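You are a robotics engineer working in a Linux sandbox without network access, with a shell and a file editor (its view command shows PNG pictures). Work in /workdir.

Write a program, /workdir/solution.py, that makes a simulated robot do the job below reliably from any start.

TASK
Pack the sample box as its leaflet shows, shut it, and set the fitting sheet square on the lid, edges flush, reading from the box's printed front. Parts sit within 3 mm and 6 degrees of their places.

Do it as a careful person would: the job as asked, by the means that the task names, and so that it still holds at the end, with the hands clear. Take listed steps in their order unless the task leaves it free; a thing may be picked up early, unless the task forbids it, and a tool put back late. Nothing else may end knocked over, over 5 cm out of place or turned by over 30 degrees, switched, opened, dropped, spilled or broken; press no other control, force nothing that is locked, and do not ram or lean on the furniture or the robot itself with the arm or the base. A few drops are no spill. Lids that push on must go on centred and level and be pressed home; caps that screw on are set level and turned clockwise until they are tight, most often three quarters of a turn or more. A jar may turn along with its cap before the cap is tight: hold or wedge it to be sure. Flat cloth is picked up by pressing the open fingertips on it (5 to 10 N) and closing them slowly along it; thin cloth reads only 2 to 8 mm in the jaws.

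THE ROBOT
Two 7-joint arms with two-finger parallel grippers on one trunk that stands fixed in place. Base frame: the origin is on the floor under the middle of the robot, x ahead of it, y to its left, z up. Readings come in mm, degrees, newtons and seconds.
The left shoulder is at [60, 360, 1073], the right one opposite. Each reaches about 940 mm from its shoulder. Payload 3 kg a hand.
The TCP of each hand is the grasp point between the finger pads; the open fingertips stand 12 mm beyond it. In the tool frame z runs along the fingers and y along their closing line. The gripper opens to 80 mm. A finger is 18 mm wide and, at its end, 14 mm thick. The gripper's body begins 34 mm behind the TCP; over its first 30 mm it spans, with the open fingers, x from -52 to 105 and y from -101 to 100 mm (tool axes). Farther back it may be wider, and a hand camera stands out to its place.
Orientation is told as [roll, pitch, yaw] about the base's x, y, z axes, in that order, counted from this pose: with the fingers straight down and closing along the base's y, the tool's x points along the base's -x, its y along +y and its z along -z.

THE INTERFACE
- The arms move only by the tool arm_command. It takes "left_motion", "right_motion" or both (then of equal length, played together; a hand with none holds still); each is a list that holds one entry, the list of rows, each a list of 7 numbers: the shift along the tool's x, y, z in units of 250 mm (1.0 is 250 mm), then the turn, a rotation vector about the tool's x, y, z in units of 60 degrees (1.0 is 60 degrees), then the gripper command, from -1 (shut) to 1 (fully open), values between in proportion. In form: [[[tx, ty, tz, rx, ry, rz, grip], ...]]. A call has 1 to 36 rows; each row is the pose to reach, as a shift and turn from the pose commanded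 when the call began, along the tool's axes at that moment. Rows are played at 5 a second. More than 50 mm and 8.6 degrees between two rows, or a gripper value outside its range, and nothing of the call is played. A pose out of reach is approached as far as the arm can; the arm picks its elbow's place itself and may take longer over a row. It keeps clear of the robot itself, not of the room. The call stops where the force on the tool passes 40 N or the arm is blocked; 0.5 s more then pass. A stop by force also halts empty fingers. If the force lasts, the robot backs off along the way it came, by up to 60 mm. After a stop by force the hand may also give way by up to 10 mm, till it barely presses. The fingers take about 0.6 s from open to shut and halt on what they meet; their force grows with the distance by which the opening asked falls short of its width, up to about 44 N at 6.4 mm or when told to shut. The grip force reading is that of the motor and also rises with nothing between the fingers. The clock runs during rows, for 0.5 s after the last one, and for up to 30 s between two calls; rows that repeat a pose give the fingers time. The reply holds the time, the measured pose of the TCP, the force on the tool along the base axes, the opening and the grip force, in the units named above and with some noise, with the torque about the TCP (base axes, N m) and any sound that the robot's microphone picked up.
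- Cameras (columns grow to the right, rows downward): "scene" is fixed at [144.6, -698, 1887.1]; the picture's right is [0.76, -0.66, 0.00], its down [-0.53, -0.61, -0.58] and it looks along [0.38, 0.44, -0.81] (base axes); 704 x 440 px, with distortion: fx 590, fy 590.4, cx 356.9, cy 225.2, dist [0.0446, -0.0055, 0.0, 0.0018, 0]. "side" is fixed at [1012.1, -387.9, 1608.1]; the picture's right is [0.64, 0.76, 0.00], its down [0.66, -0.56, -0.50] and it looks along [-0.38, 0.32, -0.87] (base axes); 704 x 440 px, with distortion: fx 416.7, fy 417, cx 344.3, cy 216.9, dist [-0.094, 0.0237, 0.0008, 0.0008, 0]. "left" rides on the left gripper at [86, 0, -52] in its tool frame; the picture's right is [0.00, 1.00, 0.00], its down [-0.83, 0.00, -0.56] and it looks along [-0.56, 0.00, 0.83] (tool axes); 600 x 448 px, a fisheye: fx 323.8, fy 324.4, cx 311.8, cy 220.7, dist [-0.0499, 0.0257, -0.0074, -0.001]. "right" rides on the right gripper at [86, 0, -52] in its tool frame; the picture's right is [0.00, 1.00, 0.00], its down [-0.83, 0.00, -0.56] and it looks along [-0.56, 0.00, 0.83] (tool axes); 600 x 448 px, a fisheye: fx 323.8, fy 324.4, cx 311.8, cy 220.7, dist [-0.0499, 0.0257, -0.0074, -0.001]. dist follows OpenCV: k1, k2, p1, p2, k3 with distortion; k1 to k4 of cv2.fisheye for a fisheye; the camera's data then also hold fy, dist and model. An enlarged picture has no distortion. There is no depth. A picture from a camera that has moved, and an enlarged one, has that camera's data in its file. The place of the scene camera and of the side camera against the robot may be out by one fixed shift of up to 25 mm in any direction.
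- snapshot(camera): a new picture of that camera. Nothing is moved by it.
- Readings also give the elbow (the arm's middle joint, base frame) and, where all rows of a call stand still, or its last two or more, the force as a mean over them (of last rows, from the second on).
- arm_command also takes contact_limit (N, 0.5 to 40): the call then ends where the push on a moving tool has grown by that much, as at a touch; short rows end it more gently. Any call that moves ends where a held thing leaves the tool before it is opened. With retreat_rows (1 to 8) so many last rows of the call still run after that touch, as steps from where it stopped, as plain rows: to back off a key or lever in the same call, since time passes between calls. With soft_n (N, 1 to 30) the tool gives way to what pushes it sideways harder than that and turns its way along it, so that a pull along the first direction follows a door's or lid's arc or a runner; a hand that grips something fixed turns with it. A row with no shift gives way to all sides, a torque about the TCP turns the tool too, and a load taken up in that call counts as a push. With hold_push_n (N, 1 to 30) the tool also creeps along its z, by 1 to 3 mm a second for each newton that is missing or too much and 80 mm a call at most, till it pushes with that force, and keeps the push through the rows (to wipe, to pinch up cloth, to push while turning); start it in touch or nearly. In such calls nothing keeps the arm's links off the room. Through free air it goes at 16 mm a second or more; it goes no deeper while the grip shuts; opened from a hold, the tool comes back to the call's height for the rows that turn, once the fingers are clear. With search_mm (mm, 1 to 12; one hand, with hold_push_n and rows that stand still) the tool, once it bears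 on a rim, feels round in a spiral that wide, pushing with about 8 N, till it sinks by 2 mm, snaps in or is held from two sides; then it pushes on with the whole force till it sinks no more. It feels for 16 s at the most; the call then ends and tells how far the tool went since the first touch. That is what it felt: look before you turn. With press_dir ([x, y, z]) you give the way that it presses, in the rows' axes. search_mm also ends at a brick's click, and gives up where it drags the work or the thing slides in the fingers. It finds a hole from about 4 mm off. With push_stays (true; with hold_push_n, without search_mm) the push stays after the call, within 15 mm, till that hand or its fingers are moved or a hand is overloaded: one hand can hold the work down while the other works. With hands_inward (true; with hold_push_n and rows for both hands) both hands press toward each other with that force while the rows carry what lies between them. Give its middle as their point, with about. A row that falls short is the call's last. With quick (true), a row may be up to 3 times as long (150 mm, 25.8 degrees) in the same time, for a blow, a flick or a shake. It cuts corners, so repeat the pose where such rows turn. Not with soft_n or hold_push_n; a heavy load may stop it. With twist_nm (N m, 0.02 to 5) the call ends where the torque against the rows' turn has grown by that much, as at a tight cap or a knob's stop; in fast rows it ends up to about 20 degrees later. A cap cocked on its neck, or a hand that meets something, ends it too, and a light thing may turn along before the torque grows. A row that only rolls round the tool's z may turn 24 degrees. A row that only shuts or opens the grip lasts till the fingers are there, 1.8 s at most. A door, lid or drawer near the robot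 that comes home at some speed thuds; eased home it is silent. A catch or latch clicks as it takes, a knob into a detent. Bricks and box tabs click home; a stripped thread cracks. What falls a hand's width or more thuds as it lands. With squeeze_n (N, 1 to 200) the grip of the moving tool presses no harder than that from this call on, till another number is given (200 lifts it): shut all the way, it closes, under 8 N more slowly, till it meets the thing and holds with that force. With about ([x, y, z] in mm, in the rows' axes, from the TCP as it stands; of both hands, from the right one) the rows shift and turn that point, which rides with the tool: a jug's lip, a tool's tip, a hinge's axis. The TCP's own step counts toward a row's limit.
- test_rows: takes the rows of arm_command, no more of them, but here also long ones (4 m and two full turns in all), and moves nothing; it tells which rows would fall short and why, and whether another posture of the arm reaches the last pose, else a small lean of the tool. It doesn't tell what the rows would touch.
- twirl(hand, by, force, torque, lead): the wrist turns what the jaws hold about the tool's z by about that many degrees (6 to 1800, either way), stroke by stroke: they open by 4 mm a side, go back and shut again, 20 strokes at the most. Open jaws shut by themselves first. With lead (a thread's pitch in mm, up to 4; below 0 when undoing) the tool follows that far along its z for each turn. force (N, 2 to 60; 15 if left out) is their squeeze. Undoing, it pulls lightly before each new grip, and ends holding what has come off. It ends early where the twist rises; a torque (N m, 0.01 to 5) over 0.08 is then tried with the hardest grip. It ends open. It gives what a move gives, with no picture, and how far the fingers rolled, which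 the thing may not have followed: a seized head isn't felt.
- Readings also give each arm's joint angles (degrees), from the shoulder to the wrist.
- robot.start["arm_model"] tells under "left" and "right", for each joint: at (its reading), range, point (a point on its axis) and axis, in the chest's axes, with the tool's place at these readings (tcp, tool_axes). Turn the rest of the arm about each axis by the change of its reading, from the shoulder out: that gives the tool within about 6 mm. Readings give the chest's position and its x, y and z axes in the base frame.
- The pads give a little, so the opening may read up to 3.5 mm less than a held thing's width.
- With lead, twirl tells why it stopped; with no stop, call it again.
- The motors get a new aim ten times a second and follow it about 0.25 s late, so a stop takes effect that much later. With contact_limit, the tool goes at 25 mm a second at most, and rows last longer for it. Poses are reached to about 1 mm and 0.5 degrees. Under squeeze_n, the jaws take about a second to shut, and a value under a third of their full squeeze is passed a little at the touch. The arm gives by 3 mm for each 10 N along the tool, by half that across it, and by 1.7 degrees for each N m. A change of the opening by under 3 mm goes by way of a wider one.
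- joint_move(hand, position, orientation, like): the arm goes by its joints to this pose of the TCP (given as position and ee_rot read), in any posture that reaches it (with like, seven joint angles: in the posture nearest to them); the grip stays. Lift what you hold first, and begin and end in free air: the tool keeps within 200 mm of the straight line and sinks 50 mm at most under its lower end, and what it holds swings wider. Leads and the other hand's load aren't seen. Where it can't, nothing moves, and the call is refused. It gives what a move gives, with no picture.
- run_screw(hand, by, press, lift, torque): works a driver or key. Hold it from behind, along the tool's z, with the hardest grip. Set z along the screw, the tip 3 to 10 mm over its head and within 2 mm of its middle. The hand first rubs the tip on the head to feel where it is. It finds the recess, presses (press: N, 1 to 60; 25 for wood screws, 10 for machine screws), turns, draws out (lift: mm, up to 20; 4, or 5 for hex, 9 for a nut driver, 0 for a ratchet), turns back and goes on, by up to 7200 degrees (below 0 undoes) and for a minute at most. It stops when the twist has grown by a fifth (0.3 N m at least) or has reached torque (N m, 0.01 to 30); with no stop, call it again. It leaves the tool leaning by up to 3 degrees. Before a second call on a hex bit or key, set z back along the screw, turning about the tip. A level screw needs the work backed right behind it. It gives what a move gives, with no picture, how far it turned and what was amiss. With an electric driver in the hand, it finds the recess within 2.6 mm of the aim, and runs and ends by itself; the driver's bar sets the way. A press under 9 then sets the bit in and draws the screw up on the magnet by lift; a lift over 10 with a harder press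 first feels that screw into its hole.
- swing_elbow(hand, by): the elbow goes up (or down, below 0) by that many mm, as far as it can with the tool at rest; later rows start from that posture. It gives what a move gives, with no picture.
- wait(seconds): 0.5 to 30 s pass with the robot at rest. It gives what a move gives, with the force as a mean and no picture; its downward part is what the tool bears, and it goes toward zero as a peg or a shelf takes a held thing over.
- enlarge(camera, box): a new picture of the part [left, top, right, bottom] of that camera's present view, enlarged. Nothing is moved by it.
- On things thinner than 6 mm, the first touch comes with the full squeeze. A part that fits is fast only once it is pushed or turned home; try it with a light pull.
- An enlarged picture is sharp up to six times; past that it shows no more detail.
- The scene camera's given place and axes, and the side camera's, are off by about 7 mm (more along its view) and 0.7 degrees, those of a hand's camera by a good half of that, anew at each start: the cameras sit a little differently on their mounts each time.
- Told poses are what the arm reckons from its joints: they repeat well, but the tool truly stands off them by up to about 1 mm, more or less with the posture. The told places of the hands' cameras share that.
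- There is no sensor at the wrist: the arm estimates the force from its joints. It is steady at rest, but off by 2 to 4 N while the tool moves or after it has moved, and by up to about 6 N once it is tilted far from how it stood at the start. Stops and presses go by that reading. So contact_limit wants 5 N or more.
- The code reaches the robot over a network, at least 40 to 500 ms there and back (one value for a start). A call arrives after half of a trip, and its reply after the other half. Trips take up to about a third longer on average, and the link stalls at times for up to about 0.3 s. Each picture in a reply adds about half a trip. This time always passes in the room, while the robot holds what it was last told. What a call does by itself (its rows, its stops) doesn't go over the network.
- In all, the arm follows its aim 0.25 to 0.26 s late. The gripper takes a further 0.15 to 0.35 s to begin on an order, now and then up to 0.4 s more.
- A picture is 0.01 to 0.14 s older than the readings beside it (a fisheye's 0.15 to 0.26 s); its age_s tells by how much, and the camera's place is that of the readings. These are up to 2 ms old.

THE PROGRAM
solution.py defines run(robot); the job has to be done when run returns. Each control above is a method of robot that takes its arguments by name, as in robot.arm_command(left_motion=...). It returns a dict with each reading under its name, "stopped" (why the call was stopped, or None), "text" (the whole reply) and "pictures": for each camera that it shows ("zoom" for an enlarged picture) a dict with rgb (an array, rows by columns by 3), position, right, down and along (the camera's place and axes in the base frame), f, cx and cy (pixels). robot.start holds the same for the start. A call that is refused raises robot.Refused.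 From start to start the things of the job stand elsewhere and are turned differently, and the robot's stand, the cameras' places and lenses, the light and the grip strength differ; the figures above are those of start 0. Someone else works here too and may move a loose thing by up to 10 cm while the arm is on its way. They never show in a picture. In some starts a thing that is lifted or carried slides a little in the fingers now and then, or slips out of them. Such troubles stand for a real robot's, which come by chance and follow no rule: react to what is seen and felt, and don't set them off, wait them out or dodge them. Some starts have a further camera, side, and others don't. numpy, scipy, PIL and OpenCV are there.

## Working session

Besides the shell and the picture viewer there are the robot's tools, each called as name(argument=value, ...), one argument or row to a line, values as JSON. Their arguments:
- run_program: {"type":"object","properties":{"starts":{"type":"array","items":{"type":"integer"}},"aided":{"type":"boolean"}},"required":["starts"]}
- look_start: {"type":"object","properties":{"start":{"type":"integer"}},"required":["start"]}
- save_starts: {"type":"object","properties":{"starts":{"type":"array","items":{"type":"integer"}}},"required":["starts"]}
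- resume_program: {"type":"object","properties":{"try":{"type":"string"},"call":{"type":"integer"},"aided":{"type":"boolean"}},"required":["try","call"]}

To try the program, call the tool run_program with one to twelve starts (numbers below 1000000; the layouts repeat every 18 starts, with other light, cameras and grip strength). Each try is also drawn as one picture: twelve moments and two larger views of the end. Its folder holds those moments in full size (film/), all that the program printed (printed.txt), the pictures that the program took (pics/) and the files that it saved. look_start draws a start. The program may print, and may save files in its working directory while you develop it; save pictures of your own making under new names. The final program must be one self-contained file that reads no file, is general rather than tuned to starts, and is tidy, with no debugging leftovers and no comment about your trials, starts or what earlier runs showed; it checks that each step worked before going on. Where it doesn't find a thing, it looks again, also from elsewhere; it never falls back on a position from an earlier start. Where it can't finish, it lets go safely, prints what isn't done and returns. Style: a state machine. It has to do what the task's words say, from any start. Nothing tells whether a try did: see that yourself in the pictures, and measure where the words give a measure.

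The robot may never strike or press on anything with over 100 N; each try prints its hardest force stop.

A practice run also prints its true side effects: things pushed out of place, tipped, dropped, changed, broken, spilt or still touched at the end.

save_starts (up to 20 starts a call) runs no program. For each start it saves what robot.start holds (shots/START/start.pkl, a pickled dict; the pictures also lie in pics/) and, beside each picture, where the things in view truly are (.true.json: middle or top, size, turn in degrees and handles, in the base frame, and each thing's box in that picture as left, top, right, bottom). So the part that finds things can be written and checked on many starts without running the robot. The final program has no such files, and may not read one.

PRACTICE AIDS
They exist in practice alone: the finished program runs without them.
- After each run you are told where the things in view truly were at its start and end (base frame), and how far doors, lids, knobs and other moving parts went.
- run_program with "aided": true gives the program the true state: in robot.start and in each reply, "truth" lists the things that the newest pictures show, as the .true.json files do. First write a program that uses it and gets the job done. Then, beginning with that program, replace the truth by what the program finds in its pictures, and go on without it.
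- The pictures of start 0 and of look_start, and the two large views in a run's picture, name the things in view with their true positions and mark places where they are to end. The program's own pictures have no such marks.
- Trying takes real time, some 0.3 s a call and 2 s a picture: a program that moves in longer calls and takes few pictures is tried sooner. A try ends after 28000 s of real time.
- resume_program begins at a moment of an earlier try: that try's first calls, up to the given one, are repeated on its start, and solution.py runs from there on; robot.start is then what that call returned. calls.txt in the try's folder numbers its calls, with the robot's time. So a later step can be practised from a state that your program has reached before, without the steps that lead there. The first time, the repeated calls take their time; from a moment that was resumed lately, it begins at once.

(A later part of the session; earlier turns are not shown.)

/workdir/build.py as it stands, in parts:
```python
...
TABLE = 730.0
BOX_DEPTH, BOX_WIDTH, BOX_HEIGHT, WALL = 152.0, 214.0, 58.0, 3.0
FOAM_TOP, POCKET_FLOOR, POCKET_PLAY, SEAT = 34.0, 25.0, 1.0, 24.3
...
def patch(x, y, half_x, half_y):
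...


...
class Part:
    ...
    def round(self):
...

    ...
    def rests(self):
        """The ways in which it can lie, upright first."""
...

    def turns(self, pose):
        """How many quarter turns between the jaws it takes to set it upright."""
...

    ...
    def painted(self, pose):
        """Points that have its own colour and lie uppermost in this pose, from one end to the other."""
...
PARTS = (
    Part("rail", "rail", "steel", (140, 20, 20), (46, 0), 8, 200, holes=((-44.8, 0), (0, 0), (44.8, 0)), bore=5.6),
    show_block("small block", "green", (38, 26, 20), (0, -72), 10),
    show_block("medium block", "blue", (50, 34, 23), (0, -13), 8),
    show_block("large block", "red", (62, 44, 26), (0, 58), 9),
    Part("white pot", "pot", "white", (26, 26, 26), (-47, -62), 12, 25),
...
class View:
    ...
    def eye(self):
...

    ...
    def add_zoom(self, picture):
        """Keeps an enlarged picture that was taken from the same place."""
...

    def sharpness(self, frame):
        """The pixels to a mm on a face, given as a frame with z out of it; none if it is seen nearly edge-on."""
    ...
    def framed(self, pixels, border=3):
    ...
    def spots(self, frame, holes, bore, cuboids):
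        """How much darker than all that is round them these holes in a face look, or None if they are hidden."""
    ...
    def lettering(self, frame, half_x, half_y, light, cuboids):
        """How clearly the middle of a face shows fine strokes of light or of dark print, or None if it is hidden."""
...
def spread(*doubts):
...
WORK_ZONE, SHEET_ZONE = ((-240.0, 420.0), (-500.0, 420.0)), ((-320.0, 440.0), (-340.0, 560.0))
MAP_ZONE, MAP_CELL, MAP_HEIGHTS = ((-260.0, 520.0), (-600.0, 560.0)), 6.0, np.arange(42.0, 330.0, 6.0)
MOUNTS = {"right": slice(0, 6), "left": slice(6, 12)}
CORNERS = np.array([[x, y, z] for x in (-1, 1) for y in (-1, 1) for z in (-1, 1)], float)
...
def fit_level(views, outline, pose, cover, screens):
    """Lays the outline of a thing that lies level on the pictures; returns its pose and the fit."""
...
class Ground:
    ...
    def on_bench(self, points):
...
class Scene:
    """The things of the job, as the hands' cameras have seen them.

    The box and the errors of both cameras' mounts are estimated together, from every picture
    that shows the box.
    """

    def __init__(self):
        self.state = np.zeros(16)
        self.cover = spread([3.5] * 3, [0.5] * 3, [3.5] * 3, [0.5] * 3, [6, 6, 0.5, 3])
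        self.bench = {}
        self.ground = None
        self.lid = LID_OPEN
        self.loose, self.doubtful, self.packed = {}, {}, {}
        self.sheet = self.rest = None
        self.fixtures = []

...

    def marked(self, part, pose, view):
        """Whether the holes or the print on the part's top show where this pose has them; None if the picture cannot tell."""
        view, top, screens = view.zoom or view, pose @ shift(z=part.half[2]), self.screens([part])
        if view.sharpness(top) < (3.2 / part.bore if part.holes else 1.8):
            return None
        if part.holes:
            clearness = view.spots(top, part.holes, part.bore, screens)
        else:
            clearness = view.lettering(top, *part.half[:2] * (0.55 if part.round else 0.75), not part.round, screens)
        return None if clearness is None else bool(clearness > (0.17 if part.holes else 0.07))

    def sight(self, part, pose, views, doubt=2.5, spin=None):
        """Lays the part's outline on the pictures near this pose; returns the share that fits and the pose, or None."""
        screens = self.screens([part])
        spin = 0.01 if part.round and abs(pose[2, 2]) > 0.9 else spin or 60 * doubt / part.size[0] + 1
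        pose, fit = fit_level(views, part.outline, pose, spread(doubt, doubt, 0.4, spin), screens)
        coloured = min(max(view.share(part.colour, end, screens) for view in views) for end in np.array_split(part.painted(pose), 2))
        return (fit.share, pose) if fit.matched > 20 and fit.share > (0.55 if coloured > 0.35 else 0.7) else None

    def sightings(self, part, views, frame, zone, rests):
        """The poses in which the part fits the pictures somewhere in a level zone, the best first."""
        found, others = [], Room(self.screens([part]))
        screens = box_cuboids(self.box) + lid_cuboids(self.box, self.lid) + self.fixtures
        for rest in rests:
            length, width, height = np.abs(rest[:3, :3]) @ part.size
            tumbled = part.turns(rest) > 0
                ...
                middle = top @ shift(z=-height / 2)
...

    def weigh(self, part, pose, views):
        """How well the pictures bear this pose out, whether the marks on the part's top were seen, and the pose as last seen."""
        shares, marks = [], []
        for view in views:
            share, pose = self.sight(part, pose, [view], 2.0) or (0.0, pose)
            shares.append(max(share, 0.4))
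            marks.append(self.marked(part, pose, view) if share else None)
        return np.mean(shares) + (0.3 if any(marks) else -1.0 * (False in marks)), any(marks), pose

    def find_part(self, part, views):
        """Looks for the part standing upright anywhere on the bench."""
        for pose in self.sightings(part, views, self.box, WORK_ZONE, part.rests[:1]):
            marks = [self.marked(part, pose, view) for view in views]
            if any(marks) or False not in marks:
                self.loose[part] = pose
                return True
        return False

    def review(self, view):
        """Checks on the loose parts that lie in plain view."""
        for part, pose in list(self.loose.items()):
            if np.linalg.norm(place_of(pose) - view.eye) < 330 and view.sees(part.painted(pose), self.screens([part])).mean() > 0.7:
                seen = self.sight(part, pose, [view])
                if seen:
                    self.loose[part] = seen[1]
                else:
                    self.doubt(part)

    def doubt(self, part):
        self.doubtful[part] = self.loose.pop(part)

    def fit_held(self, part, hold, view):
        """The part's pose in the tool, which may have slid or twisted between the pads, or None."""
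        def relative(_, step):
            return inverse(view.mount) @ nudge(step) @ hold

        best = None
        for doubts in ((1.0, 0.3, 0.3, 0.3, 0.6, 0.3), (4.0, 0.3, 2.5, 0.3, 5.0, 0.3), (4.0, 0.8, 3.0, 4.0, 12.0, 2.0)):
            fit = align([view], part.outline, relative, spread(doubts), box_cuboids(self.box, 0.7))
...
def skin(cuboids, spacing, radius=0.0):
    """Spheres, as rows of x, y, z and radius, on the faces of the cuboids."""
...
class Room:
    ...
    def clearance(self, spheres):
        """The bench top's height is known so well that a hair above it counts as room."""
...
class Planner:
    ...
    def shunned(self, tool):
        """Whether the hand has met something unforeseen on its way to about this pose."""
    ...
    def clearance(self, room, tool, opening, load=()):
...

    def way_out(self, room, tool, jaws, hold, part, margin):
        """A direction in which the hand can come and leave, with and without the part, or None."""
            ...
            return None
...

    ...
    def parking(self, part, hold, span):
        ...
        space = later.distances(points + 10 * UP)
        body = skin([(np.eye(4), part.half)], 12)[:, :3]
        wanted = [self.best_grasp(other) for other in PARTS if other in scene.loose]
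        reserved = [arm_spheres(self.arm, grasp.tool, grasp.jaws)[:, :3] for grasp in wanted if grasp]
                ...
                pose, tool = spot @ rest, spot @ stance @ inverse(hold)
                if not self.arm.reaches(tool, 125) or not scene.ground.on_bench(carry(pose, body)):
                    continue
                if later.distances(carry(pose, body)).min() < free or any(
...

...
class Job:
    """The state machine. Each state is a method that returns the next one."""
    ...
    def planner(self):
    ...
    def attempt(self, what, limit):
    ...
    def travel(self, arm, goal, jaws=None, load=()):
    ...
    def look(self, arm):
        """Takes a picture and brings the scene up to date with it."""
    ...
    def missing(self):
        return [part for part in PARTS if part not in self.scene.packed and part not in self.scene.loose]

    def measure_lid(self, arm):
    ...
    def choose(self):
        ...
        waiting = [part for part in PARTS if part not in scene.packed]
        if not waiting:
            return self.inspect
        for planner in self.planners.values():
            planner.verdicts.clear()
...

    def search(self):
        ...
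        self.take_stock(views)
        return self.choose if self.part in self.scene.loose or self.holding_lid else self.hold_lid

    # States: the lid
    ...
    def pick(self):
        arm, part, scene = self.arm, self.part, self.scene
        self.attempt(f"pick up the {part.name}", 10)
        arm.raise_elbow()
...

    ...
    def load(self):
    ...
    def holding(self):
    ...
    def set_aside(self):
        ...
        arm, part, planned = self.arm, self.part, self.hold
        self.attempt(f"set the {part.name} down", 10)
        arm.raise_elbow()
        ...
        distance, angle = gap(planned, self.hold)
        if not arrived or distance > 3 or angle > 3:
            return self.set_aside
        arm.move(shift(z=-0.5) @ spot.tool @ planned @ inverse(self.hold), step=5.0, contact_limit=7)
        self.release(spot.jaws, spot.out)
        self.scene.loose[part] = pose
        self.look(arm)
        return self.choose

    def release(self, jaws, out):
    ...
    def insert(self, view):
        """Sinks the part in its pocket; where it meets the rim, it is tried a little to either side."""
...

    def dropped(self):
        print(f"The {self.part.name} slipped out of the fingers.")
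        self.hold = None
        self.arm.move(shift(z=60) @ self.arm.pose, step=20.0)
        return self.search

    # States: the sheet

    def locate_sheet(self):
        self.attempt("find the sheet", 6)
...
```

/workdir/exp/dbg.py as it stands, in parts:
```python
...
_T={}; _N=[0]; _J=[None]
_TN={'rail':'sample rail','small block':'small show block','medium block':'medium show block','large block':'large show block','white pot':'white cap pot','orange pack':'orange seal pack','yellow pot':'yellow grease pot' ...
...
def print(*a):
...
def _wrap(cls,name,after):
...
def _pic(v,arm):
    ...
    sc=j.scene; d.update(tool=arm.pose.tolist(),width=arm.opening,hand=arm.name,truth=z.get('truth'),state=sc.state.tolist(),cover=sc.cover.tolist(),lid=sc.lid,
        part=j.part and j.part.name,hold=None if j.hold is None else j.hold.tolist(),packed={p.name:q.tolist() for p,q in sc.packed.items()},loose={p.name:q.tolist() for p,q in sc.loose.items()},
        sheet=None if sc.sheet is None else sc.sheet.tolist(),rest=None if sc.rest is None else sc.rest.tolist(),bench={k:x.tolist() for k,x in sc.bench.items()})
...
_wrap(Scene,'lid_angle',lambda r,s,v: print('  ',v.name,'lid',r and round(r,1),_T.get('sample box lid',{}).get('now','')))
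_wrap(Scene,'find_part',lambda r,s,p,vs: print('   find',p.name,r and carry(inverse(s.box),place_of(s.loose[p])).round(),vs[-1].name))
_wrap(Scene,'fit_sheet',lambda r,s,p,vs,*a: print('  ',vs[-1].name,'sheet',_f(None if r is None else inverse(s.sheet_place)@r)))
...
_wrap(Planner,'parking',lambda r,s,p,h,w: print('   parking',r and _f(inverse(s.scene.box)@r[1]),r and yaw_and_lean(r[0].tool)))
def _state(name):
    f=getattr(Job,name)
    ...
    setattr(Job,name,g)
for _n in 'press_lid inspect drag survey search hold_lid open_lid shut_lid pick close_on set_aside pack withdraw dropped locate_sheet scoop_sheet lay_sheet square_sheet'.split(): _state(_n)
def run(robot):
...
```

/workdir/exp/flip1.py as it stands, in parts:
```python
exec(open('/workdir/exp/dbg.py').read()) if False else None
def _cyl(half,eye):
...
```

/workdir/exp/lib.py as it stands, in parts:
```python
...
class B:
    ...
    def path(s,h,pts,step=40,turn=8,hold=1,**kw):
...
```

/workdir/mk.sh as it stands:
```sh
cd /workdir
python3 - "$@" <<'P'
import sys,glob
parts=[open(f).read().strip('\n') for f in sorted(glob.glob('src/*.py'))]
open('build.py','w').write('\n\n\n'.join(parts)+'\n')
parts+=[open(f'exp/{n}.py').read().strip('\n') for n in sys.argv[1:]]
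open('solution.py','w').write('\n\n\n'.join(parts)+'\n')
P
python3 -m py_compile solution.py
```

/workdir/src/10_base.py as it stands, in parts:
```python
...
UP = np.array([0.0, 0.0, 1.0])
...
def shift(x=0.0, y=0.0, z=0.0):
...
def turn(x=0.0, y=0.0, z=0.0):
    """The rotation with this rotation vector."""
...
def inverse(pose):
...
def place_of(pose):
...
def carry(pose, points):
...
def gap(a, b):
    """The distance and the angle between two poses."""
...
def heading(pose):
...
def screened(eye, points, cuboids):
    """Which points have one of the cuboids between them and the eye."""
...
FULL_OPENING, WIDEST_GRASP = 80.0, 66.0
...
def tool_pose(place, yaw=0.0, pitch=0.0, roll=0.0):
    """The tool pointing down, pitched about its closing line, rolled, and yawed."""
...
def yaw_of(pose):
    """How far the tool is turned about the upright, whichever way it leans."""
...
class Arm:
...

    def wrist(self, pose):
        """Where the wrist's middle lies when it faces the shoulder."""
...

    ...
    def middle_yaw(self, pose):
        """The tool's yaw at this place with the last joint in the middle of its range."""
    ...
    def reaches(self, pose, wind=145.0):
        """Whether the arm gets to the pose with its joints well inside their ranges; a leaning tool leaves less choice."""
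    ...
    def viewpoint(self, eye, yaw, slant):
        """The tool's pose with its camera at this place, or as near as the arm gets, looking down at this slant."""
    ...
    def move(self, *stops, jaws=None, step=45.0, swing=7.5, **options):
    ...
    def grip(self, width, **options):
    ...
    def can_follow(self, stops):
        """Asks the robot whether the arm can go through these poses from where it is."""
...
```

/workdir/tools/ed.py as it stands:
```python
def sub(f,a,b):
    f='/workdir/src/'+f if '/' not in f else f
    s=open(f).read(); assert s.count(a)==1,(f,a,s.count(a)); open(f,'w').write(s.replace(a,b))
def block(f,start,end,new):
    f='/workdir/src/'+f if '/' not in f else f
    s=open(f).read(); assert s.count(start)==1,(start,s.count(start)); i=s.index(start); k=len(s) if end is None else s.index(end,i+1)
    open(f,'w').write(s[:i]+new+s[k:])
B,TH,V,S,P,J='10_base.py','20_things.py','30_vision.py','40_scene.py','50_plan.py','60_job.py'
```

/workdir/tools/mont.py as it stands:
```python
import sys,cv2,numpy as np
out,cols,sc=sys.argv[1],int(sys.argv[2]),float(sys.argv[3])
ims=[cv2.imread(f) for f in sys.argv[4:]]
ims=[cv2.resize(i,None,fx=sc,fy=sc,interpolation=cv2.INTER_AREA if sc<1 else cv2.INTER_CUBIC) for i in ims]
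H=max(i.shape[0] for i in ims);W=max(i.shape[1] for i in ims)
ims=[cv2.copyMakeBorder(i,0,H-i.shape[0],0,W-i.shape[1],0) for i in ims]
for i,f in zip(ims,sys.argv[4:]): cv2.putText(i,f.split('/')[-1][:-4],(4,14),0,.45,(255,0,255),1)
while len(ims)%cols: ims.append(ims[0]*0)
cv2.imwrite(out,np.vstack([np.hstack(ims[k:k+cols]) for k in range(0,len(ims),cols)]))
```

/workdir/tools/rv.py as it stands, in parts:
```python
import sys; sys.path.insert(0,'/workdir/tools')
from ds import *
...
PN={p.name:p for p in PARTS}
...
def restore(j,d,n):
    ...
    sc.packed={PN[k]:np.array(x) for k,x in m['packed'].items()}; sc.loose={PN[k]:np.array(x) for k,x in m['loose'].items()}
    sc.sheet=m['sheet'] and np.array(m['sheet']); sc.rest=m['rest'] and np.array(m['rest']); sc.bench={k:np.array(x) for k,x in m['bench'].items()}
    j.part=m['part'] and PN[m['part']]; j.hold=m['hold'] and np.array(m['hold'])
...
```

```bash
cd /workdir; cat > /tmp/e2.py <<'E'
import sys; sys.path.insert(0,'/workdir/tools')
from ed import *
sub(S,"        self.loose, self.doubtful, self.packed = {}, {}, {}\n","        self.loose, self.doubtful, self.packed = {}, {}, {}\n        self.upset = set()\n")
sub(S,'''    that shows the box.
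    """
''','''    that shows the box. A part is packed, loose, doubtful (about there, but to be looked at) or missing;
    it counts as upset from the first doubt until it has been seen upright again.
    """
''')
block(S,"    def marked(","    def sightings(",'''    def marked(self, part, pose, view):
        """Whether the holes or the print on the part's top show where this pose has them; None if the picture cannot tell."""
        close, top, screens = view.zoom or view, pose @ shift(z=part.half[2]), self.screens([part])
        if part.holes and close.sharpness(top) > 3.2 / part.bore:
            clearness, least = close.spots(top, part.holes, part.bore, screens), 0.22
        elif view.zoom and close.sharpness(top) > 1.8:
            clearness, least = close.lettering(top, *part.half[:2] * (0.55 if part.round else 0.75), not part.round, screens), 0.04
        else:
            return None
        return None if clearness is None else bool(clearness > least)

    def sight(self, part, pose, views, doubt=2.5, spin=None):
        """Lays the part's outline on the pictures near this pose; returns the share that fits and the pose, or None."""
        screens = self.screens([part])
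        spin = 0.01 if part.round and abs(pose[2, 2]) > 0.9 else spin or 60 * doubt / part.size[0] + 1
        seen, fit = fit_level(views, part.outline, pose, spread(doubt, doubt, 0.4, spin), screens)
        coloured = min(max(view.share(part.colour, end, screens) for view in views) for end in np.array_split(part.painted(seen), 2))
        fits = fit.matched > 20 and fit.share > (0.55 if coloured > 0.35 else 0.7)
        return (fit.share, shift(z=-fit.step[2]) @ seen) if fits else None

''')
block(S,"    def weigh(","    def review(",'''    def weigh(self, part, pose, views):
        """How well the pictures bear this pose out, whether the marks on the part's top were seen, and the pose as last seen."""
        shares, marks = [], []
        for view in views:
            share, pose = self.sight(part, pose, [view], 2.0) or (0.0, pose)
            shares.append(max(share, 0.4))
            marks.append(self.marked(part, pose, view) if share else None)
        return np.mean(shares) + (0.3 if any(marks) else -1.0 * (False in marks)), any(marks), pose

    def guesses(self, part, view):
        """The poses, any way up, that a doubtful part may have near the place where it is thought to be."""
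        x, y, _ = place_of(self.doubtful[part])
        over_box = patch(*carry(inverse(self.box), (x, y, 0))[:2], BOX_DEPTH / 2 + 70, BOX_WIDTH / 2 + 70)
        for floor in (0, FOAM_TOP)[:1 + over_box]:
            for pose in self.sightings(part, [view], shift(x, y, TABLE + floor), NEARBY, part.rests[::2])[:3]:
                yield from (pose @ flip for flip in part.rests[:2])

    def settle(self, part, pose):
        """Ends the doubt about a part: it lies in this pose or, without one, it is missing."""
        del self.doubtful[part]
        if pose is not None:
            self.loose[part] = pose
            if not part.turns(pose):
                self.upset.discard(part)

    def find_part(self, part, views):
        """Looks for the part anywhere on the bench; one that may have tumbled stays in doubt."""
        if part in self.upset:
            known, poses = self.doubtful, self.sightings(part, views, self.box, WORK_ZONE, part.rests[::2])
        else:
            known, poses = self.loose, self.sightings(part, views, self.box, WORK_ZONE, part.rests[:1])
            marks = [{self.marked(part, pose, view) for view in views} for pose in poses]
            poses = [pose for pose, seen in zip(poses, marks) if True in seen or False not in seen]
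        if poses:
            known[part] = poses[0]
        return bool(poses)

''')
sub(S,'''    def doubt(self, part):
        self.doubtful[part] = self.loose.pop(part)
''','''    def doubt(self, part, pose):
        self.loose.pop(part, None)
        self.doubtful[part] = pose
        self.upset.add(part)
''')
sub(S,"                    self.doubt(part)\n","                    self.doubt(part, pose)\n")
sub(S,"MAP_ZONE, MAP_CELL,","NEARBY = ((-150.0, 150.0), (-150.0, 150.0))\nMAP_ZONE, MAP_CELL,")

sub(B,"    def wrist(self, pose):",'''    def enlarge(self, view, points):
        """Adds an enlarged picture of these points to the view that the camera still has."""
        pixels, size = view.pixels(points), np.array(view.rgb.shape[1::-1]) - 1
        middle, half = pixels.mean(0), max(np.ptp(pixels, axis=0).max() / 2 + 12, 55)
        if view.framed(middle):
            box = np.clip([middle - half, middle + half], 0, size).astype(int).ravel().tolist()
            view.add_zoom(self.robot.enlarge(camera=self.name, box=box)["pictures"]["zoom"])

    def wrist(self, pose):''')

sub(P,"    def way_out(self",'''    def peeks(self, part):
        """Poses from which the camera sees a doubtful part aslant and from close by, from one side after the other."""
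        scene, arm = self.scene, self.arm
        for wind in (-45, 45, 135, -135):
            point, room, screens = place_of(scene.doubtful[part]), self.room(), scene.screens([part])
            yaw = arm.middle_yaw(tool_pose(point)) + wind
            for slant, distance in ((35, 190), (35, 250), (24, 210), (24, 290), (8, 260)):
                tool = arm.viewpoint(point + distance * (turn(z=yaw) @ turn(y=-slant))[:3, 2], yaw, slant)
                if self.clearance(room, tool, FULL_OPENING) > 15 and not screened(place_of(tool @ arm.mount), point, screens):
                    yield tool
                    break

    def way_out(self''')

sub(J,"        return [part for part in PARTS if part not in self.scene.packed and part not in self.scene.loose]\n",
"        return [part for part in PARTS if part not in {**self.scene.packed, **self.scene.loose, **self.scene.doubtful}]\n")
sub(J,'''        if not waiting:
            return self.inspect
''','''        if scene.doubtful:
            return self.examine
        if not waiting:
            return self.inspect
''')
sub(J,'''        return self.choose if self.part in self.scene.loose or self.holding_lid else self.hold_lid
''','''        return self.hold_lid if self.part in self.missing() and not self.holding_lid else self.choose

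    def examine(self):
        """Looks at a doubtful part from several sides, until it is clear where it lies and which way up."""
        arm, scene = self.right, self.scene
        part = next(iter(scene.doubtful))
        self.attempt(f"make out how the {part.name} lies", 20)
        views, guesses, pose = [], [], None

        def likeliest():
            return max((scene.weigh(part, guess, views) for guess in guesses), key=lambda verdict: verdict[0])[1:]

        for tool in self.planners[arm].peeks(part):
            self.travel(arm, tool, FULL_OPENING)
            views.append(self.look(arm))
            guesses += scene.guesses(part, views[-1])
            if guesses:
                arm.enlarge(views[-1], carry(likeliest()[1], CORNERS * part.half))
                marked, pose = likeliest()
                scene.doubtful[part] = pose
                if marked:
                    break
        scene.settle(part, pose)
        return self.choose
''')
sub(J,'''self.attempt(f"pick up the {part.name}", 10)''','''self.attempt(f"pick up the {part.name}", 16)''')
sub(J,'''self.attempt(f"set the {part.name} down", 10)''','''self.attempt(f"set the {part.name} down", 16)''')
sub(J,'''        if not arrived or distance > 3 or angle > 3:
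            return self.set_aside
        arm.move(shift(z=-0.5) @ spot.tool @ planned @ inverse(self.hold), step=5.0, contact_limit=7)
        self.release(spot.jaws, spot.out)
        self.scene.loose[part] = pose
        self.look(arm)
        return self.choose
''','''        if distance > 3 or angle > 3:
            return self.set_aside
        goal, above = shift(z=-0.5) @ spot.tool @ planned @ inverse(self.hold), arm.pose
        if arrived:
            arm.move(goal, step=5.0, contact_limit=7)
        if not self.holding():
            return self.dropped
        if not np.all(np.less(gap(arm.pose, goal), (4, 3))):
            self.planner.blocked.append(goal)
            arm.move(above, step=10.0)
            return self.set_aside
        self.release(spot.jaws, spot.out)
        if part in self.scene.upset:
            self.scene.doubt(part, pose)
        else:
            self.scene.loose[part] = pose
            self.look(arm)
        return self.choose
''')
block(J,"    def dropped(self):","    # States: the sheet",'''    def dropped(self):
        arm, part = self.arm, self.part
        print(f"The {part.name} slipped out of the fingers.")
        self.scene.doubt(part, shift(*(arm.pose @ self.hold)[:2, 3], TABLE + part.half[2]) @ turn(z=heading(arm.pose @ self.hold)))
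        self.hold = None
        arm.move(shift(z=60) @ arm.pose, step=20.0)
        return self.choose

''')
sub(P,"                if not self.arm.reaches(tool, 125) or not scene.ground.on_bench(carry(pose, body)):\n",
"                if not self.arm.reaches(tool, 125) or self.shunned(tool) or not scene.ground.on_bench(carry(pose, surround)):\n")
sub(P,"        body = skin([(np.eye(4), part.half)], 12)[:, :3]\n",
"        body, surround = (skin([(np.eye(4), part.half + more)], 12)[:, :3] for more in (0, 25 * (part in scene.upset)))\n")
sub('/workdir/exp/dbg.py',"'press_lid inspect","'examine press_lid inspect")
sub('/workdir/exp/dbg.py',"def _state(name):",'''def _tr(p):
    t=_T.get(_TN[p.name]); return t and (t['centre'],t['yaw'],t['tilt'])
_wrap(Scene,'settle',lambda r,s,p,q: print('   settle',p.name,q is not None and (place_of(q).round(),'z',q[:3,2].round(2),'turns',p.turns(q)),'truth',_tr(p)))
_wrap(Scene,'doubt',lambda r,s,p,q: print('   doubt',p.name,place_of(q).round(),'truth',_tr(p)))
def _zoom(r,a,v,pts):
    if v.zoom:
        p=_J[0].robot.last['pictures']['zoom']; cv2.imwrite('z'+v.name+'.png',p['rgb'][:,:,::-1]); json.dump({k:(x.tolist() if hasattr(x,'tolist') else x) for k,x in p.items() if k!='rgb'},open('z'+v.name+'.json','w'))
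_wrap(Arm,'enlarge',_zoom)
def _state(name):''')
sub('/workdir/exp/dbg.py',"r and carry(inverse(s.box),place_of(s.loose[p])).round()","r and carry(inverse(s.box),place_of({**s.loose,**s.doubtful}[p])).round()")
sub('/workdir/exp/dbg.py',"packed={p.name","doubtful={p.name:q.tolist() for p,q in sc.doubtful.items()},upset=[p.name for p in sc.upset],packed={p.name")
sub('/workdir/tools/rv.py',"    sc.sheet=m['sheet']","    sc.doubtful={PN[k]:np.array(x) for k,x in m.get('doubtful',{}).items()}; sc.upset={PN[k] for k in m.get('upset',[])}\n    sc.sheet=m['sheet']")
E
cat /tmp/pl_after.txt
```

```text
0 ['D', 'D', 'LD(0,8)', 'D', 'D', 'D', 'D'] 17.6
1 ['i(-5,0)', 'Dt', 'D', 'D(0,-24)', 'D(0,24)', 'D(-0,-8)', 'D'] 16.0
2 ['D', 'O:lar', 'D', 'D', 'D', 'Dt', 'D'] 15.8
3 ['D(-0,8)', 'LD(-0,-8)', 'D', 'D(-0,-8)', 'D', 'D', 'D'] 12.8
4 ['LD', 'D', 'D', 'D(-0,-16)', 'D', 'D', 'D(0,-8)'] 17.7
5 ['D(0,-16)', 'Li(0,-8)', 'D', 'D', 'D', 'Dt', 'D'] 14.3
6 ['D(0,24)', 'D(0,16)', 'LD(-0,8)', 'D', 'D', 'D', 'D'] 12.7
7 ['i(0,-8)', 'D', 'D', 'LD', 'D(0,-16)t', 'D', 'D'] 15.8
8 ['D', 'D', 'D', 'D', 'D', 'D', 'D'] 9.9
9 ['D', 'LD', 's15(0,48)', 'D(0,8)', 'Dt', 'i(-0,36)', 'i(0,36)'] 27.2
10 ['D', 'D(-0,-16)', 'D(0,-8)', 'D', 'D(-0,-8)', 'D', 'D'] 10.6
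11 ['s28(-0,24)', 's15(0,-16)', 'D', 'LD(0,8)', 'D', 'D', 'D'] 12.7
12 ['i', 'D', 'D', 'D', 'D', 'D', 'D'] 9.6
13 ['s15(0,-24)', 'D', 'D(0,24)', 'D', 'D', 'D(0,-8)', 'LD'] 23.2
14 ['i', 'D', 'D', 'Li(0,-8)', 'D', 'D', 'i(-0,36)'] 24.1
15 ['i(-5,24)', 'D', 'D(-0,24)', 'i', 'D', 'Dt', 'LD(0,24)'] 19.0
16 ['s28(-0,-24)', 'D', 'D', 'D', 'D', 'D', 'D'] 14.7
17 ['LD(0,8)', 'D', 'D', 'i', 'D', 'Dt', 'D'] 23.5
```

```bash
cd /workdir; python3 /tmp/e2.py; cat > /tmp/e3.py <<'E'
import sys; sys.path.insert(0,'/workdir/tools')
from ed import *
block(S,"    def guesses(","    def settle(",'''    def over_box(self, pose, margin=0.0):
        x, y, _ = place_of(inverse(self.box) @ pose)
        return patch(x, y, BOX_DEPTH / 2 + margin, BOX_WIDTH / 2 + margin)

    def guesses(self, part, view):
        """The poses, any way up, that a doubtful part may have on the bench or on the foam near where it is thought to be."""
        x, y, _ = place_of(self.doubtful[part])
        for floor in (0, FOAM_TOP)[:1 + self.over_box(self.doubtful[part], 70)]:
            poses = self.sightings(part, [view], shift(x, y, TABLE + floor), NEARBY, part.rests[::2])
            for pose in [pose for pose in poses if self.over_box(pose) == bool(floor)][:3]:
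                yield from (pose @ flip for flip in part.rests[:2])

''')
E
python3 /tmp/e3.py; cat > exp/drop.py <<'E'
_DROPPED=set(); _carry=Job.carry
def _dropper(j):
    p=j.part; arm=j.arm
    if p in _DROPPED or not j.holding() or j.holding_lid or p.name not in WHICH: return _carry(j)
    _DROPPED.add(p); rg=np.random.default_rng(int(abs(j.scene.box[1,3])*10)+PARTS.index(p)+SEED)
    room=j.planner.room([p])
    for _ in range(200):
        t=tool_pose((*(arm.pose[:2,3]+rg.uniform(-50,50,2)),TABLE+rg.uniform(75,100)),yaw_of(arm.pose)+rg.uniform(-50,50),rg.uniform(-20,30),rg.choice([-1,1])*rg.uniform(40,56))
        if arm.reaches(t,125) and j.planner.clearance(room,t,80,j.load())>8 and not j.scene.over_box(t,35) and j.scene.ground.on_bench(place_of(t)+CORNERS*[90,90,0]) and arm.can_follow([t]): break
    else: print('   no drop'); return _carry(j)
    j.travel(arm,t,load=j.load()); arm.grip(80.); arm.move(shift(z=30)@arm.pose@shift(z=-35)); arm.move(tool_pose(place_of(arm.pose)+20*UP,yaw_of(arm.pose)))
    j.hold=inverse(arm.pose)@t@j.hold
    return j.dropped
Job.carry=_dropper
WHICH=[p.name for p in PARTS]; SEED=0
Job.inspect=lambda j: None
E
sh mk.sh dbg drop; echo ok
```

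```text
ok
```

run_program(
  starts=[8],
  aided=true,
)

```text
start 8: the program ran to its end; ended at 777 s after 573 calls; force stops 0; side effects: none; picture: runs/030_start8/film.png
truly, at the start (base frame, mm): white sample box middle [621.0, -32.0, 759.0], turned -83.0 degrees; sample rail middle [794.0, -274.0, 740.0], turned 100.0 degrees; large show block middle [716.0, -212.0, 743.0], turned -67.0 degrees; medium show block middle [510.0, -344.0, 741.0], turned 4.0 degrees; small show block middle [621.0, -208.0, 740.0], turned 87.0 degrees; yellow grease pot middle [496.0, -194.0, 744.0], turned -152.0 degrees; white cap pot middle [637.0, -328.0, 743.0], turned 80.0 degrees; orange seal pack middle [569.0, -259.0, 742.0], turned 96.0 degrees; fitting sheet middle [659.0, 192.0, 765.0], turned 5.0 degrees; sheet rest middle [659.0, 192.0, 747.0], turned -79.0 degrees; sample box lid middle [766.0, -13.0, 827.0], turned to 150.0 degrees (shut 0.0, open 150.0); green magnet head middle [634.0, -438.0, 781.0], turned -90.0 degrees; blue camera head middle [572.0, -438.0, 779.0], turned -90.0 degrees; red probe head middle [696.0, -438.0, 775.0], turned -90.0 degrees; tool block middle [665.0, -438.0, 763.0], turned -90.0 degrees; yellow nozzle head middle [758.0, -438.0, 776.0], turned -90.0 degrees
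truly, at the end (base frame, mm): white sample box middle [621.0, -32.0, 759.0], turned -83.0 degrees; sample rail middle [800.0, -183.0, 740.0], turned 118.0 degrees; large show block middle [716.0, -212.0, 743.0], turned -67.0 degrees; medium show block middle [510.0, -344.0, 741.0], turned 4.0 degrees; small show block middle [621.0, -208.0, 740.0], turned 87.0 degrees; yellow grease pot middle [496.0, -194.0, 744.0], turned -152.0 degrees; white cap pot middle [637.0, -328.0, 743.0], turned 80.0 degrees; orange seal pack middle [569.0, -259.0, 742.0], turned 96.0 degrees; fitting sheet middle [659.0, 192.0, 765.0], turned 5.0 degrees; blue camera head middle [572.0, -438.0, 779.0], turned -90.0 degrees; green magnet head middle [634.0, -438.0, 781.0], turned -90.0 degrees; red probe head middle [696.0, -438.0, 775.0], turned -90.0 degrees; dock post middle [645.0, -528.0, 775.0], turned -94.0 degrees; tool block middle [665.0, -438.0, 763.0], turned -90.0 degrees
truly, parts that move: sample box lid turns from 0 (shut) to 150 (open) degrees: 150 at the start, 150 to 150 on the way, 150 at the end
The rail slipped out of the fingers. | Stopped: could not pick up the rail | Not done: pack the rail, pack the small block, pack the medium block, pack the large block, pack the white pot
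```

```bash
cd /workdir; cut -c1-220 runs/030_start8/log.txt | head -90
```

```text
#0 t=0 survey 
   fixtures 3
   fixtures 4
   v022 sheet [-217.64   66.65  -25.51] [ -0.    -0.   -92.62]
   find rail [ 140. -261.   10.] v022
   find small block [ -23. -174.   10.] v022
   find medium block [-150. -294.   12.] v022
   find large block [  71. -190.   13.] v022
   find white pot [ -23. -295.   13.] v022
   find orange pack [ -81. -217.   12.] v022
   find yellow pot [-145. -144.   14.] v022
#22 t=38 pick rail r
   elbow [-22.4, -36.5, 14.6, 147.8, 8.9, 67.9, -14.0]
   v027 no box
#27 t=64 close_on  100 [-0. -0. -0.] jaws 36.0 out [0. 0. 1.]
   grip 19.8
#39 t=83 dropped 
The rail slipped out of the fingers.
   doubt rail [ 759. -231.  740.] truth ([800.0, -183.0, 740.0], 118.0, 79)
#40 t=85 examine 
   v049 no box
   settle rail (array([ 799., -184.,  740.]), 'z', array([-0.88, -0.47, -0.  ]), 'turns', 2) truth ([800.0, -183.0, 740.0], 118.0, 79)
#50 t=112 pick rail r
  #51 test: right hand would fall short: row 5, 6 (row 5: joint 7 at its end (1 is at the shoulder); short by 4.0 mm and 111.0 degrees; another posture of the arm reaches t
  #52 test: right hand would fall short: row 5, 6 (row 5: joint 7 at its end (1 is at the shoulder); short by 4.0 mm and 111.0 degrees; another posture of the arm reaches t
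  #53 test: right hand would fall short: row 5, 6 (row 5: joint 7 at its end (1 is at the shoulder); short by 5.0 mm and 110.0 degrees; another posture of the arm reaches t
  #54 test: right hand would fall short: row 5, 6 (row 5: joint 7 at its end (1 is at the shoulder); short by 5.0 mm and 114.0 degrees; another posture of the arm reaches t
  #55 test: right hand would fall short: row 5, 6 (row 5: joint 7 at its end (1 is at the shoulder); short by 4.0 mm and 114.0 degrees; another posture of the arm reaches t
  #56 test: right hand would fall short: row 5, 6 (row 5: joint 7 at its end (1 is at the shoulder); short by 5.0 mm and 114.0 degrees; another posture of the arm reaches t
  #57 test: right hand would fall short: row 5, 6 (row 5: joint 7 at its end (1 is at the shoulder); short by 4.0 mm and 112.0 degrees; another posture of the arm reaches t
  #58 test: right hand would fall short: row 5, 6 (row 5: joint 7 at its end (1 is at the shoulder); short by 4.0 mm and 109.0 degrees; another posture of the arm reaches t
  #59 test: right hand would fall short: row 5, 6 (row 5: joint 7 at its end (1 is at the shoulder); short by 5.0 mm and 117.0 degrees; another posture of the arm reaches t
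  #60 test: right hand would fall short: row 5, 6 (row 5: joint 7 at its end (1 is at the shoulder); short by 5.0 mm and 117.0 degrees; another posture of the arm reaches t
  #61 test: right hand would fall short: row 5, 6 (row 5: joint 7 at its end (1 is at the shoulder); short by 5.0 mm and 109.0 degrees; another posture of the arm reaches t
  #62 test: right hand would fall short: row 5, 6 (row 5: joint 7 at its end (1 is at the shoulder); short by 5.0 mm and 112.0 degrees; another posture of the arm reaches t
  #63 test: right hand would fall short: row 5, 6 (row 5: joint 7 at its end (1 is at the shoulder); short by 5.0 mm and 112.0 degrees; another posture of the arm reaches t
  #64 test: right hand would fall short: row 5, 6 (row 5: joint 7 at its end (1 is at the shoulder); short by 4.0 mm and 107.0 degrees; another posture of the arm reaches t
  #65 test: right hand would fall short: row 5, 6 (row 5: joint 7 at its end (1 is at the shoulder); short by 4.0 mm and 107.0 degrees; another posture of the arm reaches t
  #66 test: right hand would fall short: row 5, 6 (row 5: joint 7 at its end (1 is at the shoulder); short by 5.0 mm and 126.0 degrees; another posture of the arm reaches t
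  #67 test: right hand would fall short: row 5, 6 (row 5: joint 7 at its end (1 is at the shoulder); short by 5.0 mm and 115.0 degrees; another posture of the arm reaches t
  #68 test: right hand would fall short: row 5, 6 (row 5: joint 7 at its end (1 is at the shoulder); short by 5.0 mm and 126.0 degrees; another posture of the arm reaches t
  #69 test: right hand would fall short: row 5, 6 (row 5: joint 7 at its end (1 is at the shoulder); short by 5.0 mm and 108.0 degrees; another posture of the arm reaches t
  #70 test: right hand would fall short: row 5, 6 (row 5: joint 7 at its end (1 is at the shoulder); short by 5.0 mm and 126.0 degrees; another posture of the arm reaches t
  #71 test: right hand would fall short: row 5, 6 (row 5: joint 7 at its end (1 is at the shoulder); short by 4.0 mm and 109.0 degrees; another posture of the arm reaches t
  #72 test: right hand would fall short: row 5, 6 (row 5: joint 7 at its end (1 is at the shoulder); short by 5.0 mm and 115.0 degrees; another posture of the arm reaches t
  #73 test: right hand would fall short: row 5, 6 (row 5: joint 7 at its end (1 is at the shoulder); short by 5.0 mm and 117.0 degrees; another posture of the arm reaches t
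  #74 test: right hand would fall short: row 5, 6 (row 5: joint 7 at its end (1 is at the shoulder); short by 4.0 mm and 105.0 degrees; another posture of the arm reaches t
  #75 test: right hand would fall short: row 5, 6 (row 5: joint 7 at its end (1 is at the shoulder); short by 5.0 mm and 117.0 degrees; another posture of the arm reaches t
  #76 test: right hand would fall short: row 5, 6 (row 5: joint 7 at its end (1 is at the shoulder); short by 4.0 mm and 105.0 degrees; another posture of the arm reaches t
  #77 test: right hand would fall short: row 6, 7 (row 6: joint 7 at its end (1 is at the shoulder); short by 3.0 mm and 99.0 degrees; another posture of the arm reaches th
  #78 test: right hand would fall short: row 5, 6 (row 5: joint 7 at its end (1 is at the shoulder); short by 5.0 mm and 128.0 degrees; another posture of the arm reaches t
  #79 test: right hand would fall short: row 6, 7 (row 6: joint 7 at its end (1 is at the shoulder); short by 5.0 mm and 118.0 degrees; another posture of the arm reaches t
  #80 test: right hand would fall short: row 6, 7 (row 6: joint 7 at its end (1 is at the shoulder); short by 3.0 mm and 99.0 degrees; another posture of the arm reaches th
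  #81 test: right hand would fall short: row 5, 6 (row 5: joint 7 at its end (1 is at the shoulder); short by 5.0 mm and 128.0 degrees; another posture of the arm reaches t
  #82 test: right hand would fall short: row 5, 6 (row 5: joint 7 at its end (1 is at the shoulder); short by 5.0 mm and 109.0 degrees; another posture of the arm reaches t
  #83 test: right hand would fall short: row 5, 6 (row 5: joint 7 at its end (1 is at the shoulder); short by 5.0 mm and 117.0 degrees; another posture of the arm reaches t
  #84 test: right hand would fall short: row 5, 6 (row 5: joint 7 at its end (1 is at the shoulder); short by 5.0 mm and 105.0 degrees; another posture of the arm reaches t
  #85 test: right hand would fall short: row 6, 7 (row 6: joint 7 at its end (1 is at the shoulder); short by 3.0 mm and 99.0 degrees; another posture of the arm reaches th
  #86 test: right hand would fall short: row 5, 6 (row 5: joint 7 at its end (1 is at the shoulder); short by 5.0 mm and 128.0 degrees; another posture of the arm reaches t
  #87 test: right hand would fall short: row 5, 6 (row 5: joint 7 at its end (1 is at the shoulder); short by 4.0 mm and 106.0 degrees; another posture of the arm reaches t
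  #88 test: right hand would fall short: row 5, 6 (row 5: joint 7 at its end (1 is at the shoulder); short by 5.0 mm and 112.0 degrees; another posture of the arm reaches t
  #89 test: right hand would fall short: row 6, 7 (row 6: joint 7 at its end (1 is at the shoulder); short by 4.0 mm and 102.0 degrees; another posture of the arm reaches t
  #90 test: right hand would fall short: row 5, 6 (row 5: joint 7 at its end (1 is at the shoulder); short by 5.0 mm and 131.0 degrees; another posture of the arm reaches t
  #91 test: right hand would fall short: row 6, 7 (row 6: joint 7 at its end (1 is at the shoulder); short by 4.0 mm and 102.0 degrees; another posture of the arm reaches t
  #92 test: right hand would fall short: row 5, 6 (row 5: joint 7 at its end (1 is at the shoulder); short by 5.0 mm and 131.0 degrees; another posture of the arm reaches t
  #93 test: right hand would fall short: row 5, 6 (row 5: joint 7 at its end (1 is at the shoulder); short by 5.0 mm and 106.0 degrees; another posture of the arm reaches t
  #94 test: right hand would fall short: row 5, 6 (row 5: joint 7 at its end (1 is at the shoulder); short by 5.0 mm and 112.0 degrees; another posture of the arm reaches t
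  #95 test: right hand would fall short: row 6, 7 (row 6: joint 7 at its end (1 is at the shoulder); short by 3.0 mm and 95.0 degrees; another posture of the arm reaches th
  #96 test: right hand would fall short: row 5, 6 (row 5: joint 7 at its end (1 is at the shoulder); short by 5.0 mm and 108.0 degrees; another posture of the arm reaches t
  #97 test: right hand would fall short: row 6, 7 (row 6: joint 7 at its end (1 is at the shoulder); short by 4.0 mm and 102.0 degrees; another posture of the arm reaches t
  #98 test: right hand would fall short: row 5, 6 (row 5: joint 7 at its end (1 is at the shoulder); short by 6.0 mm and 131.0 degrees; another posture of the arm reaches t
  #99 test: right hand would fall short: row 5, 6 (row 5: joint 7 at its end (1 is at the shoulder); short by 6.0 mm and 119.0 degrees; another posture of the arm reaches t
  #100 test: right hand would fall short: row 5, 6 (row 5: joint 7 at its end (1 is at the shoulder); short by 4.0 mm and 115.0 degrees; another posture of the arm reaches t
  #101 test: right hand would fall short: row 5, 6 (row 5: joint 7 at its end (1 is at the shoulder); short by 4.0 mm and 104.0 degrees; another posture of the arm reaches t
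  #102 test: right hand would fall short: row 6, 7 (row 6: joint 7 at its end (1 is at the shoulder); short by 3.0 mm and 95.0 degrees; another posture of the arm reaches th
  #103 test: right hand would fall short: row 5, 6 (row 5: joint 7 at its end (1 is at the shoulder); short by 5.0 mm and 125.0 degrees; another posture of the arm reaches t
  #104 test: right hand would fall short: row 5, 6 (row 5: joint 7 at its end (1 is at the shoulder); short by 5.0 mm and 104.0 degrees; another posture of the arm reaches t
  #105 test: right hand would fall short: row 5, 6 (row 5: joint 7 at its end (1 is at the shoulder); short by 5.0 mm and 104.0 degrees; another posture of the arm reaches t
  #106 test: right hand would fall short: row 5, 6 (row 5: joint 7 at its end (1 is at the shoulder); short by 5.0 mm and 136.0 degrees; another posture of the arm reaches t
  #107 test: right hand would fall short: row 5, 6 (row 5: joint 7 at its end (1 is at the shoulder); short by 5.0 mm and 136.0 degrees; another posture of the arm reaches t
  #108 test: right hand would fall short: row 6, 7 (row 6: joint 7 at its end (1 is at the shoulder); short by 3.0 mm and 95.0 degrees; another posture of the arm reaches th
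   doubt rail [ 799. -184.  740.] truth ([800.0, -183.0, 740.0], 118.0, 79)
#111 t=135 examine 
   settle rail (array([ 798., -185.,  740.]), 'z', array([ 0.,  0., -1.]), 'turns', 2) truth ([800.0, -183.0, 740.0], 118.0, 79)
#123 t=164 pick rail r
  #124 test: right hand would fall short: row 5, 6 (row 5: joint 7 at its end (1 is at the shoulder); short by 3.0 mm and 111.0 degrees; another posture of the arm reaches t
  #125 test: right hand would fall short: row 5, 6 (row 5: joint 7 at its end (1 is at the shoulder); short by 3.0 mm and 111.0 degrees; another posture of the arm reaches t
  #126 test: right hand would fall short: row 5, 6 (row 5: joint 7 at its end (1 is at the shoulder); short by 3.0 mm and 111.0 degrees; another posture of the arm reaches t
  #127 test: right hand would fall short: row 5, 6 (row 5: joint 7 at its end (1 is at the shoulder); short by 3.0 mm and 115.0 degrees; another posture of the arm reaches t
  #128 test: right hand would fall short: row 5, 6 (row 5: joint 7 at its end (1 is at the shoulder); short by 3.0 mm and 115.0 degrees; another posture of the arm reaches t
```

```bash
cd /workdir; cat > tools/lg.sh <<'E'
# lg.sh RUN [START] : condensed log
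for d in /workdir/runs/$(printf %03d $1)_start${2:-*}; do echo "== $d"; awk '/ test: /{n++; if(n==1) print substr($0,1,150); next} {if(n>1) print "   (+" n-1 " tests)"; n=0; print substr($0,1,190)}' $d/log.txt | grep -v "no box\|   find \|fixtures\|elbow"; done
E
sh tools/lg.sh 30 | sed -n 12,50p; ls runs/030_start8/zv*.png | head -20; rm -f /tmp/a.png; python3 tools/mont.py /tmp/a.png 4 0.5 $(ls runs/030_start8/zv*.png | head -8)
```

```text
#50 t=112 pick rail r
  #51 test: right hand would fall short: row 5, 6 (row 5: joint 7 at its end (1 is at the shoulder); short by 4.0 mm and 111.0 degrees; another postur
   (+57 tests)
   doubt rail [ 799. -184.  740.] truth ([800.0, -183.0, 740.0], 118.0, 79)
#111 t=135 examine 
   settle rail (array([ 798., -185.,  740.]), 'z', array([ 0.,  0., -1.]), 'turns', 2) truth ([800.0, -183.0, 740.0], 118.0, 79)
#123 t=164 pick rail r
  #124 test: right hand would fall short: row 5, 6 (row 5: joint 7 at its end (1 is at the shoulder); short by 3.0 mm and 111.0 degrees; another postu
   (+16 tests)
   doubt rail [ 798. -185.  740.] truth ([800.0, -183.0, 740.0], 118.0, 79)
#143 t=179 examine 
   settle rail (array([ 799., -185.,  740.]), 'z', array([ 0.,  0., -1.]), 'turns', 2) truth ([800.0, -183.0, 740.0], 118.0, 79)
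#155 t=208 pick rail r
  #156 test: right hand would fall short: row 5, 6 (row 5: joint 7 at its end (1 is at the shoulder); short by 3.0 mm and 111.0 degrees; another postu
   (+16 tests)
   doubt rail [ 799. -185.  740.] truth ([800.0, -183.0, 740.0], 118.0, 79)
#175 t=221 examine 
   settle rail (array([ 799., -185.,  740.]), 'z', array([ 0.,  0., -1.]), 'turns', 2) truth ([800.0, -183.0, 740.0], 118.0, 79)
#187 t=250 pick rail r
  #188 test: right hand would fall short: row 5, 6 (row 5: joint 7 at its end (1 is at the shoulder); short by 3.0 mm and 111.0 degrees; another postu
   (+16 tests)
   doubt rail [ 799. -185.  740.] truth ([800.0, -183.0, 740.0], 118.0, 79)
#207 t=263 examine 
   settle rail (array([ 799., -184.,  740.]), 'z', array([ 0.,  0., -1.]), 'turns', 2) truth ([800.0, -183.0, 740.0], 118.0, 79)
#219 t=292 pick rail r
  #220 test: right hand would fall short: row 5, 6 (row 5: joint 7 at its end (1 is at the shoulder); short by 3.0 mm and 111.0 degrees; another postu
   (+16 tests)
   doubt rail [ 799. -184.  740.] truth ([800.0, -183.0, 740.0], 118.0, 79)
#239 t=305 examine 
   settle rail (array([ 799., -185.,  740.]), 'z', array([ 0.,  0., -1.]), 'turns', 2) truth ([800.0, -183.0, 740.0], 118.0, 79)
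#251 t=333 pick rail r
  #252 test: right hand would fall short: row 5, 6 (row 5: joint 7 at its end (1 is at the shoulder); short by 3.0 mm and 111.0 degrees; another postu
   (+16 tests)
   doubt rail [ 799. -185.  740.] truth ([800.0, -183.0, 740.0], 118.0, 79)
#271 t=348 examine 
   settle rail (array([ 798., -184.,  740.]), 'z', array([ 0.,  0., -1.]), 'turns', 2) truth ([800.0, -183.0, 740.0], 118.0, 79)
#283 t=377 pick rail r
  #284 test: right hand would fall short: row 5, 6 (row 5: joint 7 at its end (1 is at the shoulder); short by 3.0 mm and 111.0 degrees; another postu
   (+16 tests)
runs/030_start8/zv049.png
runs/030_start8/zv115.png
runs/030_start8/zv118.png
runs/030_start8/zv122.png
runs/030_start8/zv147.png
runs/030_start8/zv150.png
runs/030_start8/zv154.png
runs/030_start8/zv179.png
runs/030_start8/zv182.png
runs/030_start8/zv186.png
runs/030_start8/zv211.png
runs/030_start8/zv214.png
runs/030_start8/zv218.png
runs/030_start8/zv243.png
runs/030_start8/zv246.png
runs/030_start8/zv250.png
runs/030_start8/zv275.png
runs/030_start8/zv278.png
runs/030_start8/zv282.png
runs/030_start8/zv307.png
```

View /tmp/a.png

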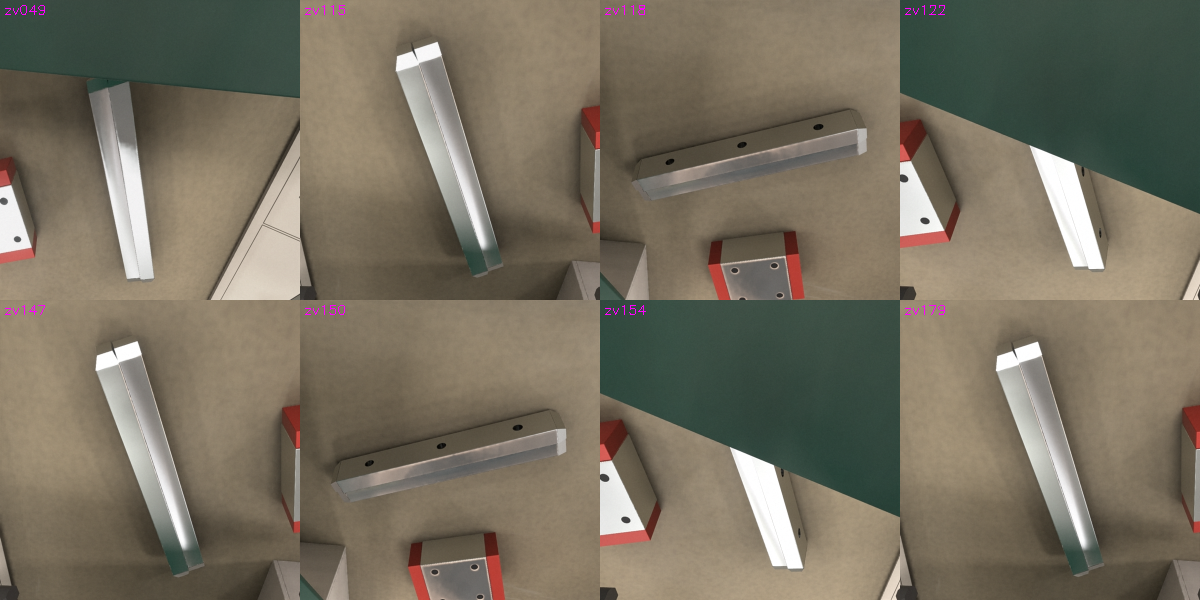

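```bash
cd /workdir; python3 - <<'E'
import cv2,numpy as np
d='runs/030_start8/'
a=cv2.imread(d+'zv115.png'); b=cv2.imread(d+'zv118.png'); c=cv2.imread(d+'zv122.png'); print(a.shape)
f=lambda im,x,y,w: cv2.resize(im[y:y+w,x:x+w],(400,400),interpolation=cv2.INTER_CUBIC)
cv2.imwrite('/tmp/a.png',np.vstack([np.hstack([f(a,170,60,140),f(a,300,450,140),f(b,430,190,140)]),np.hstack([f(b,50,280,140),f(c,310,430,140),f(cv2.imread(d+'zv049.png'),210,450,140)])]))
E
```

```text
(600, 600, 3)
```

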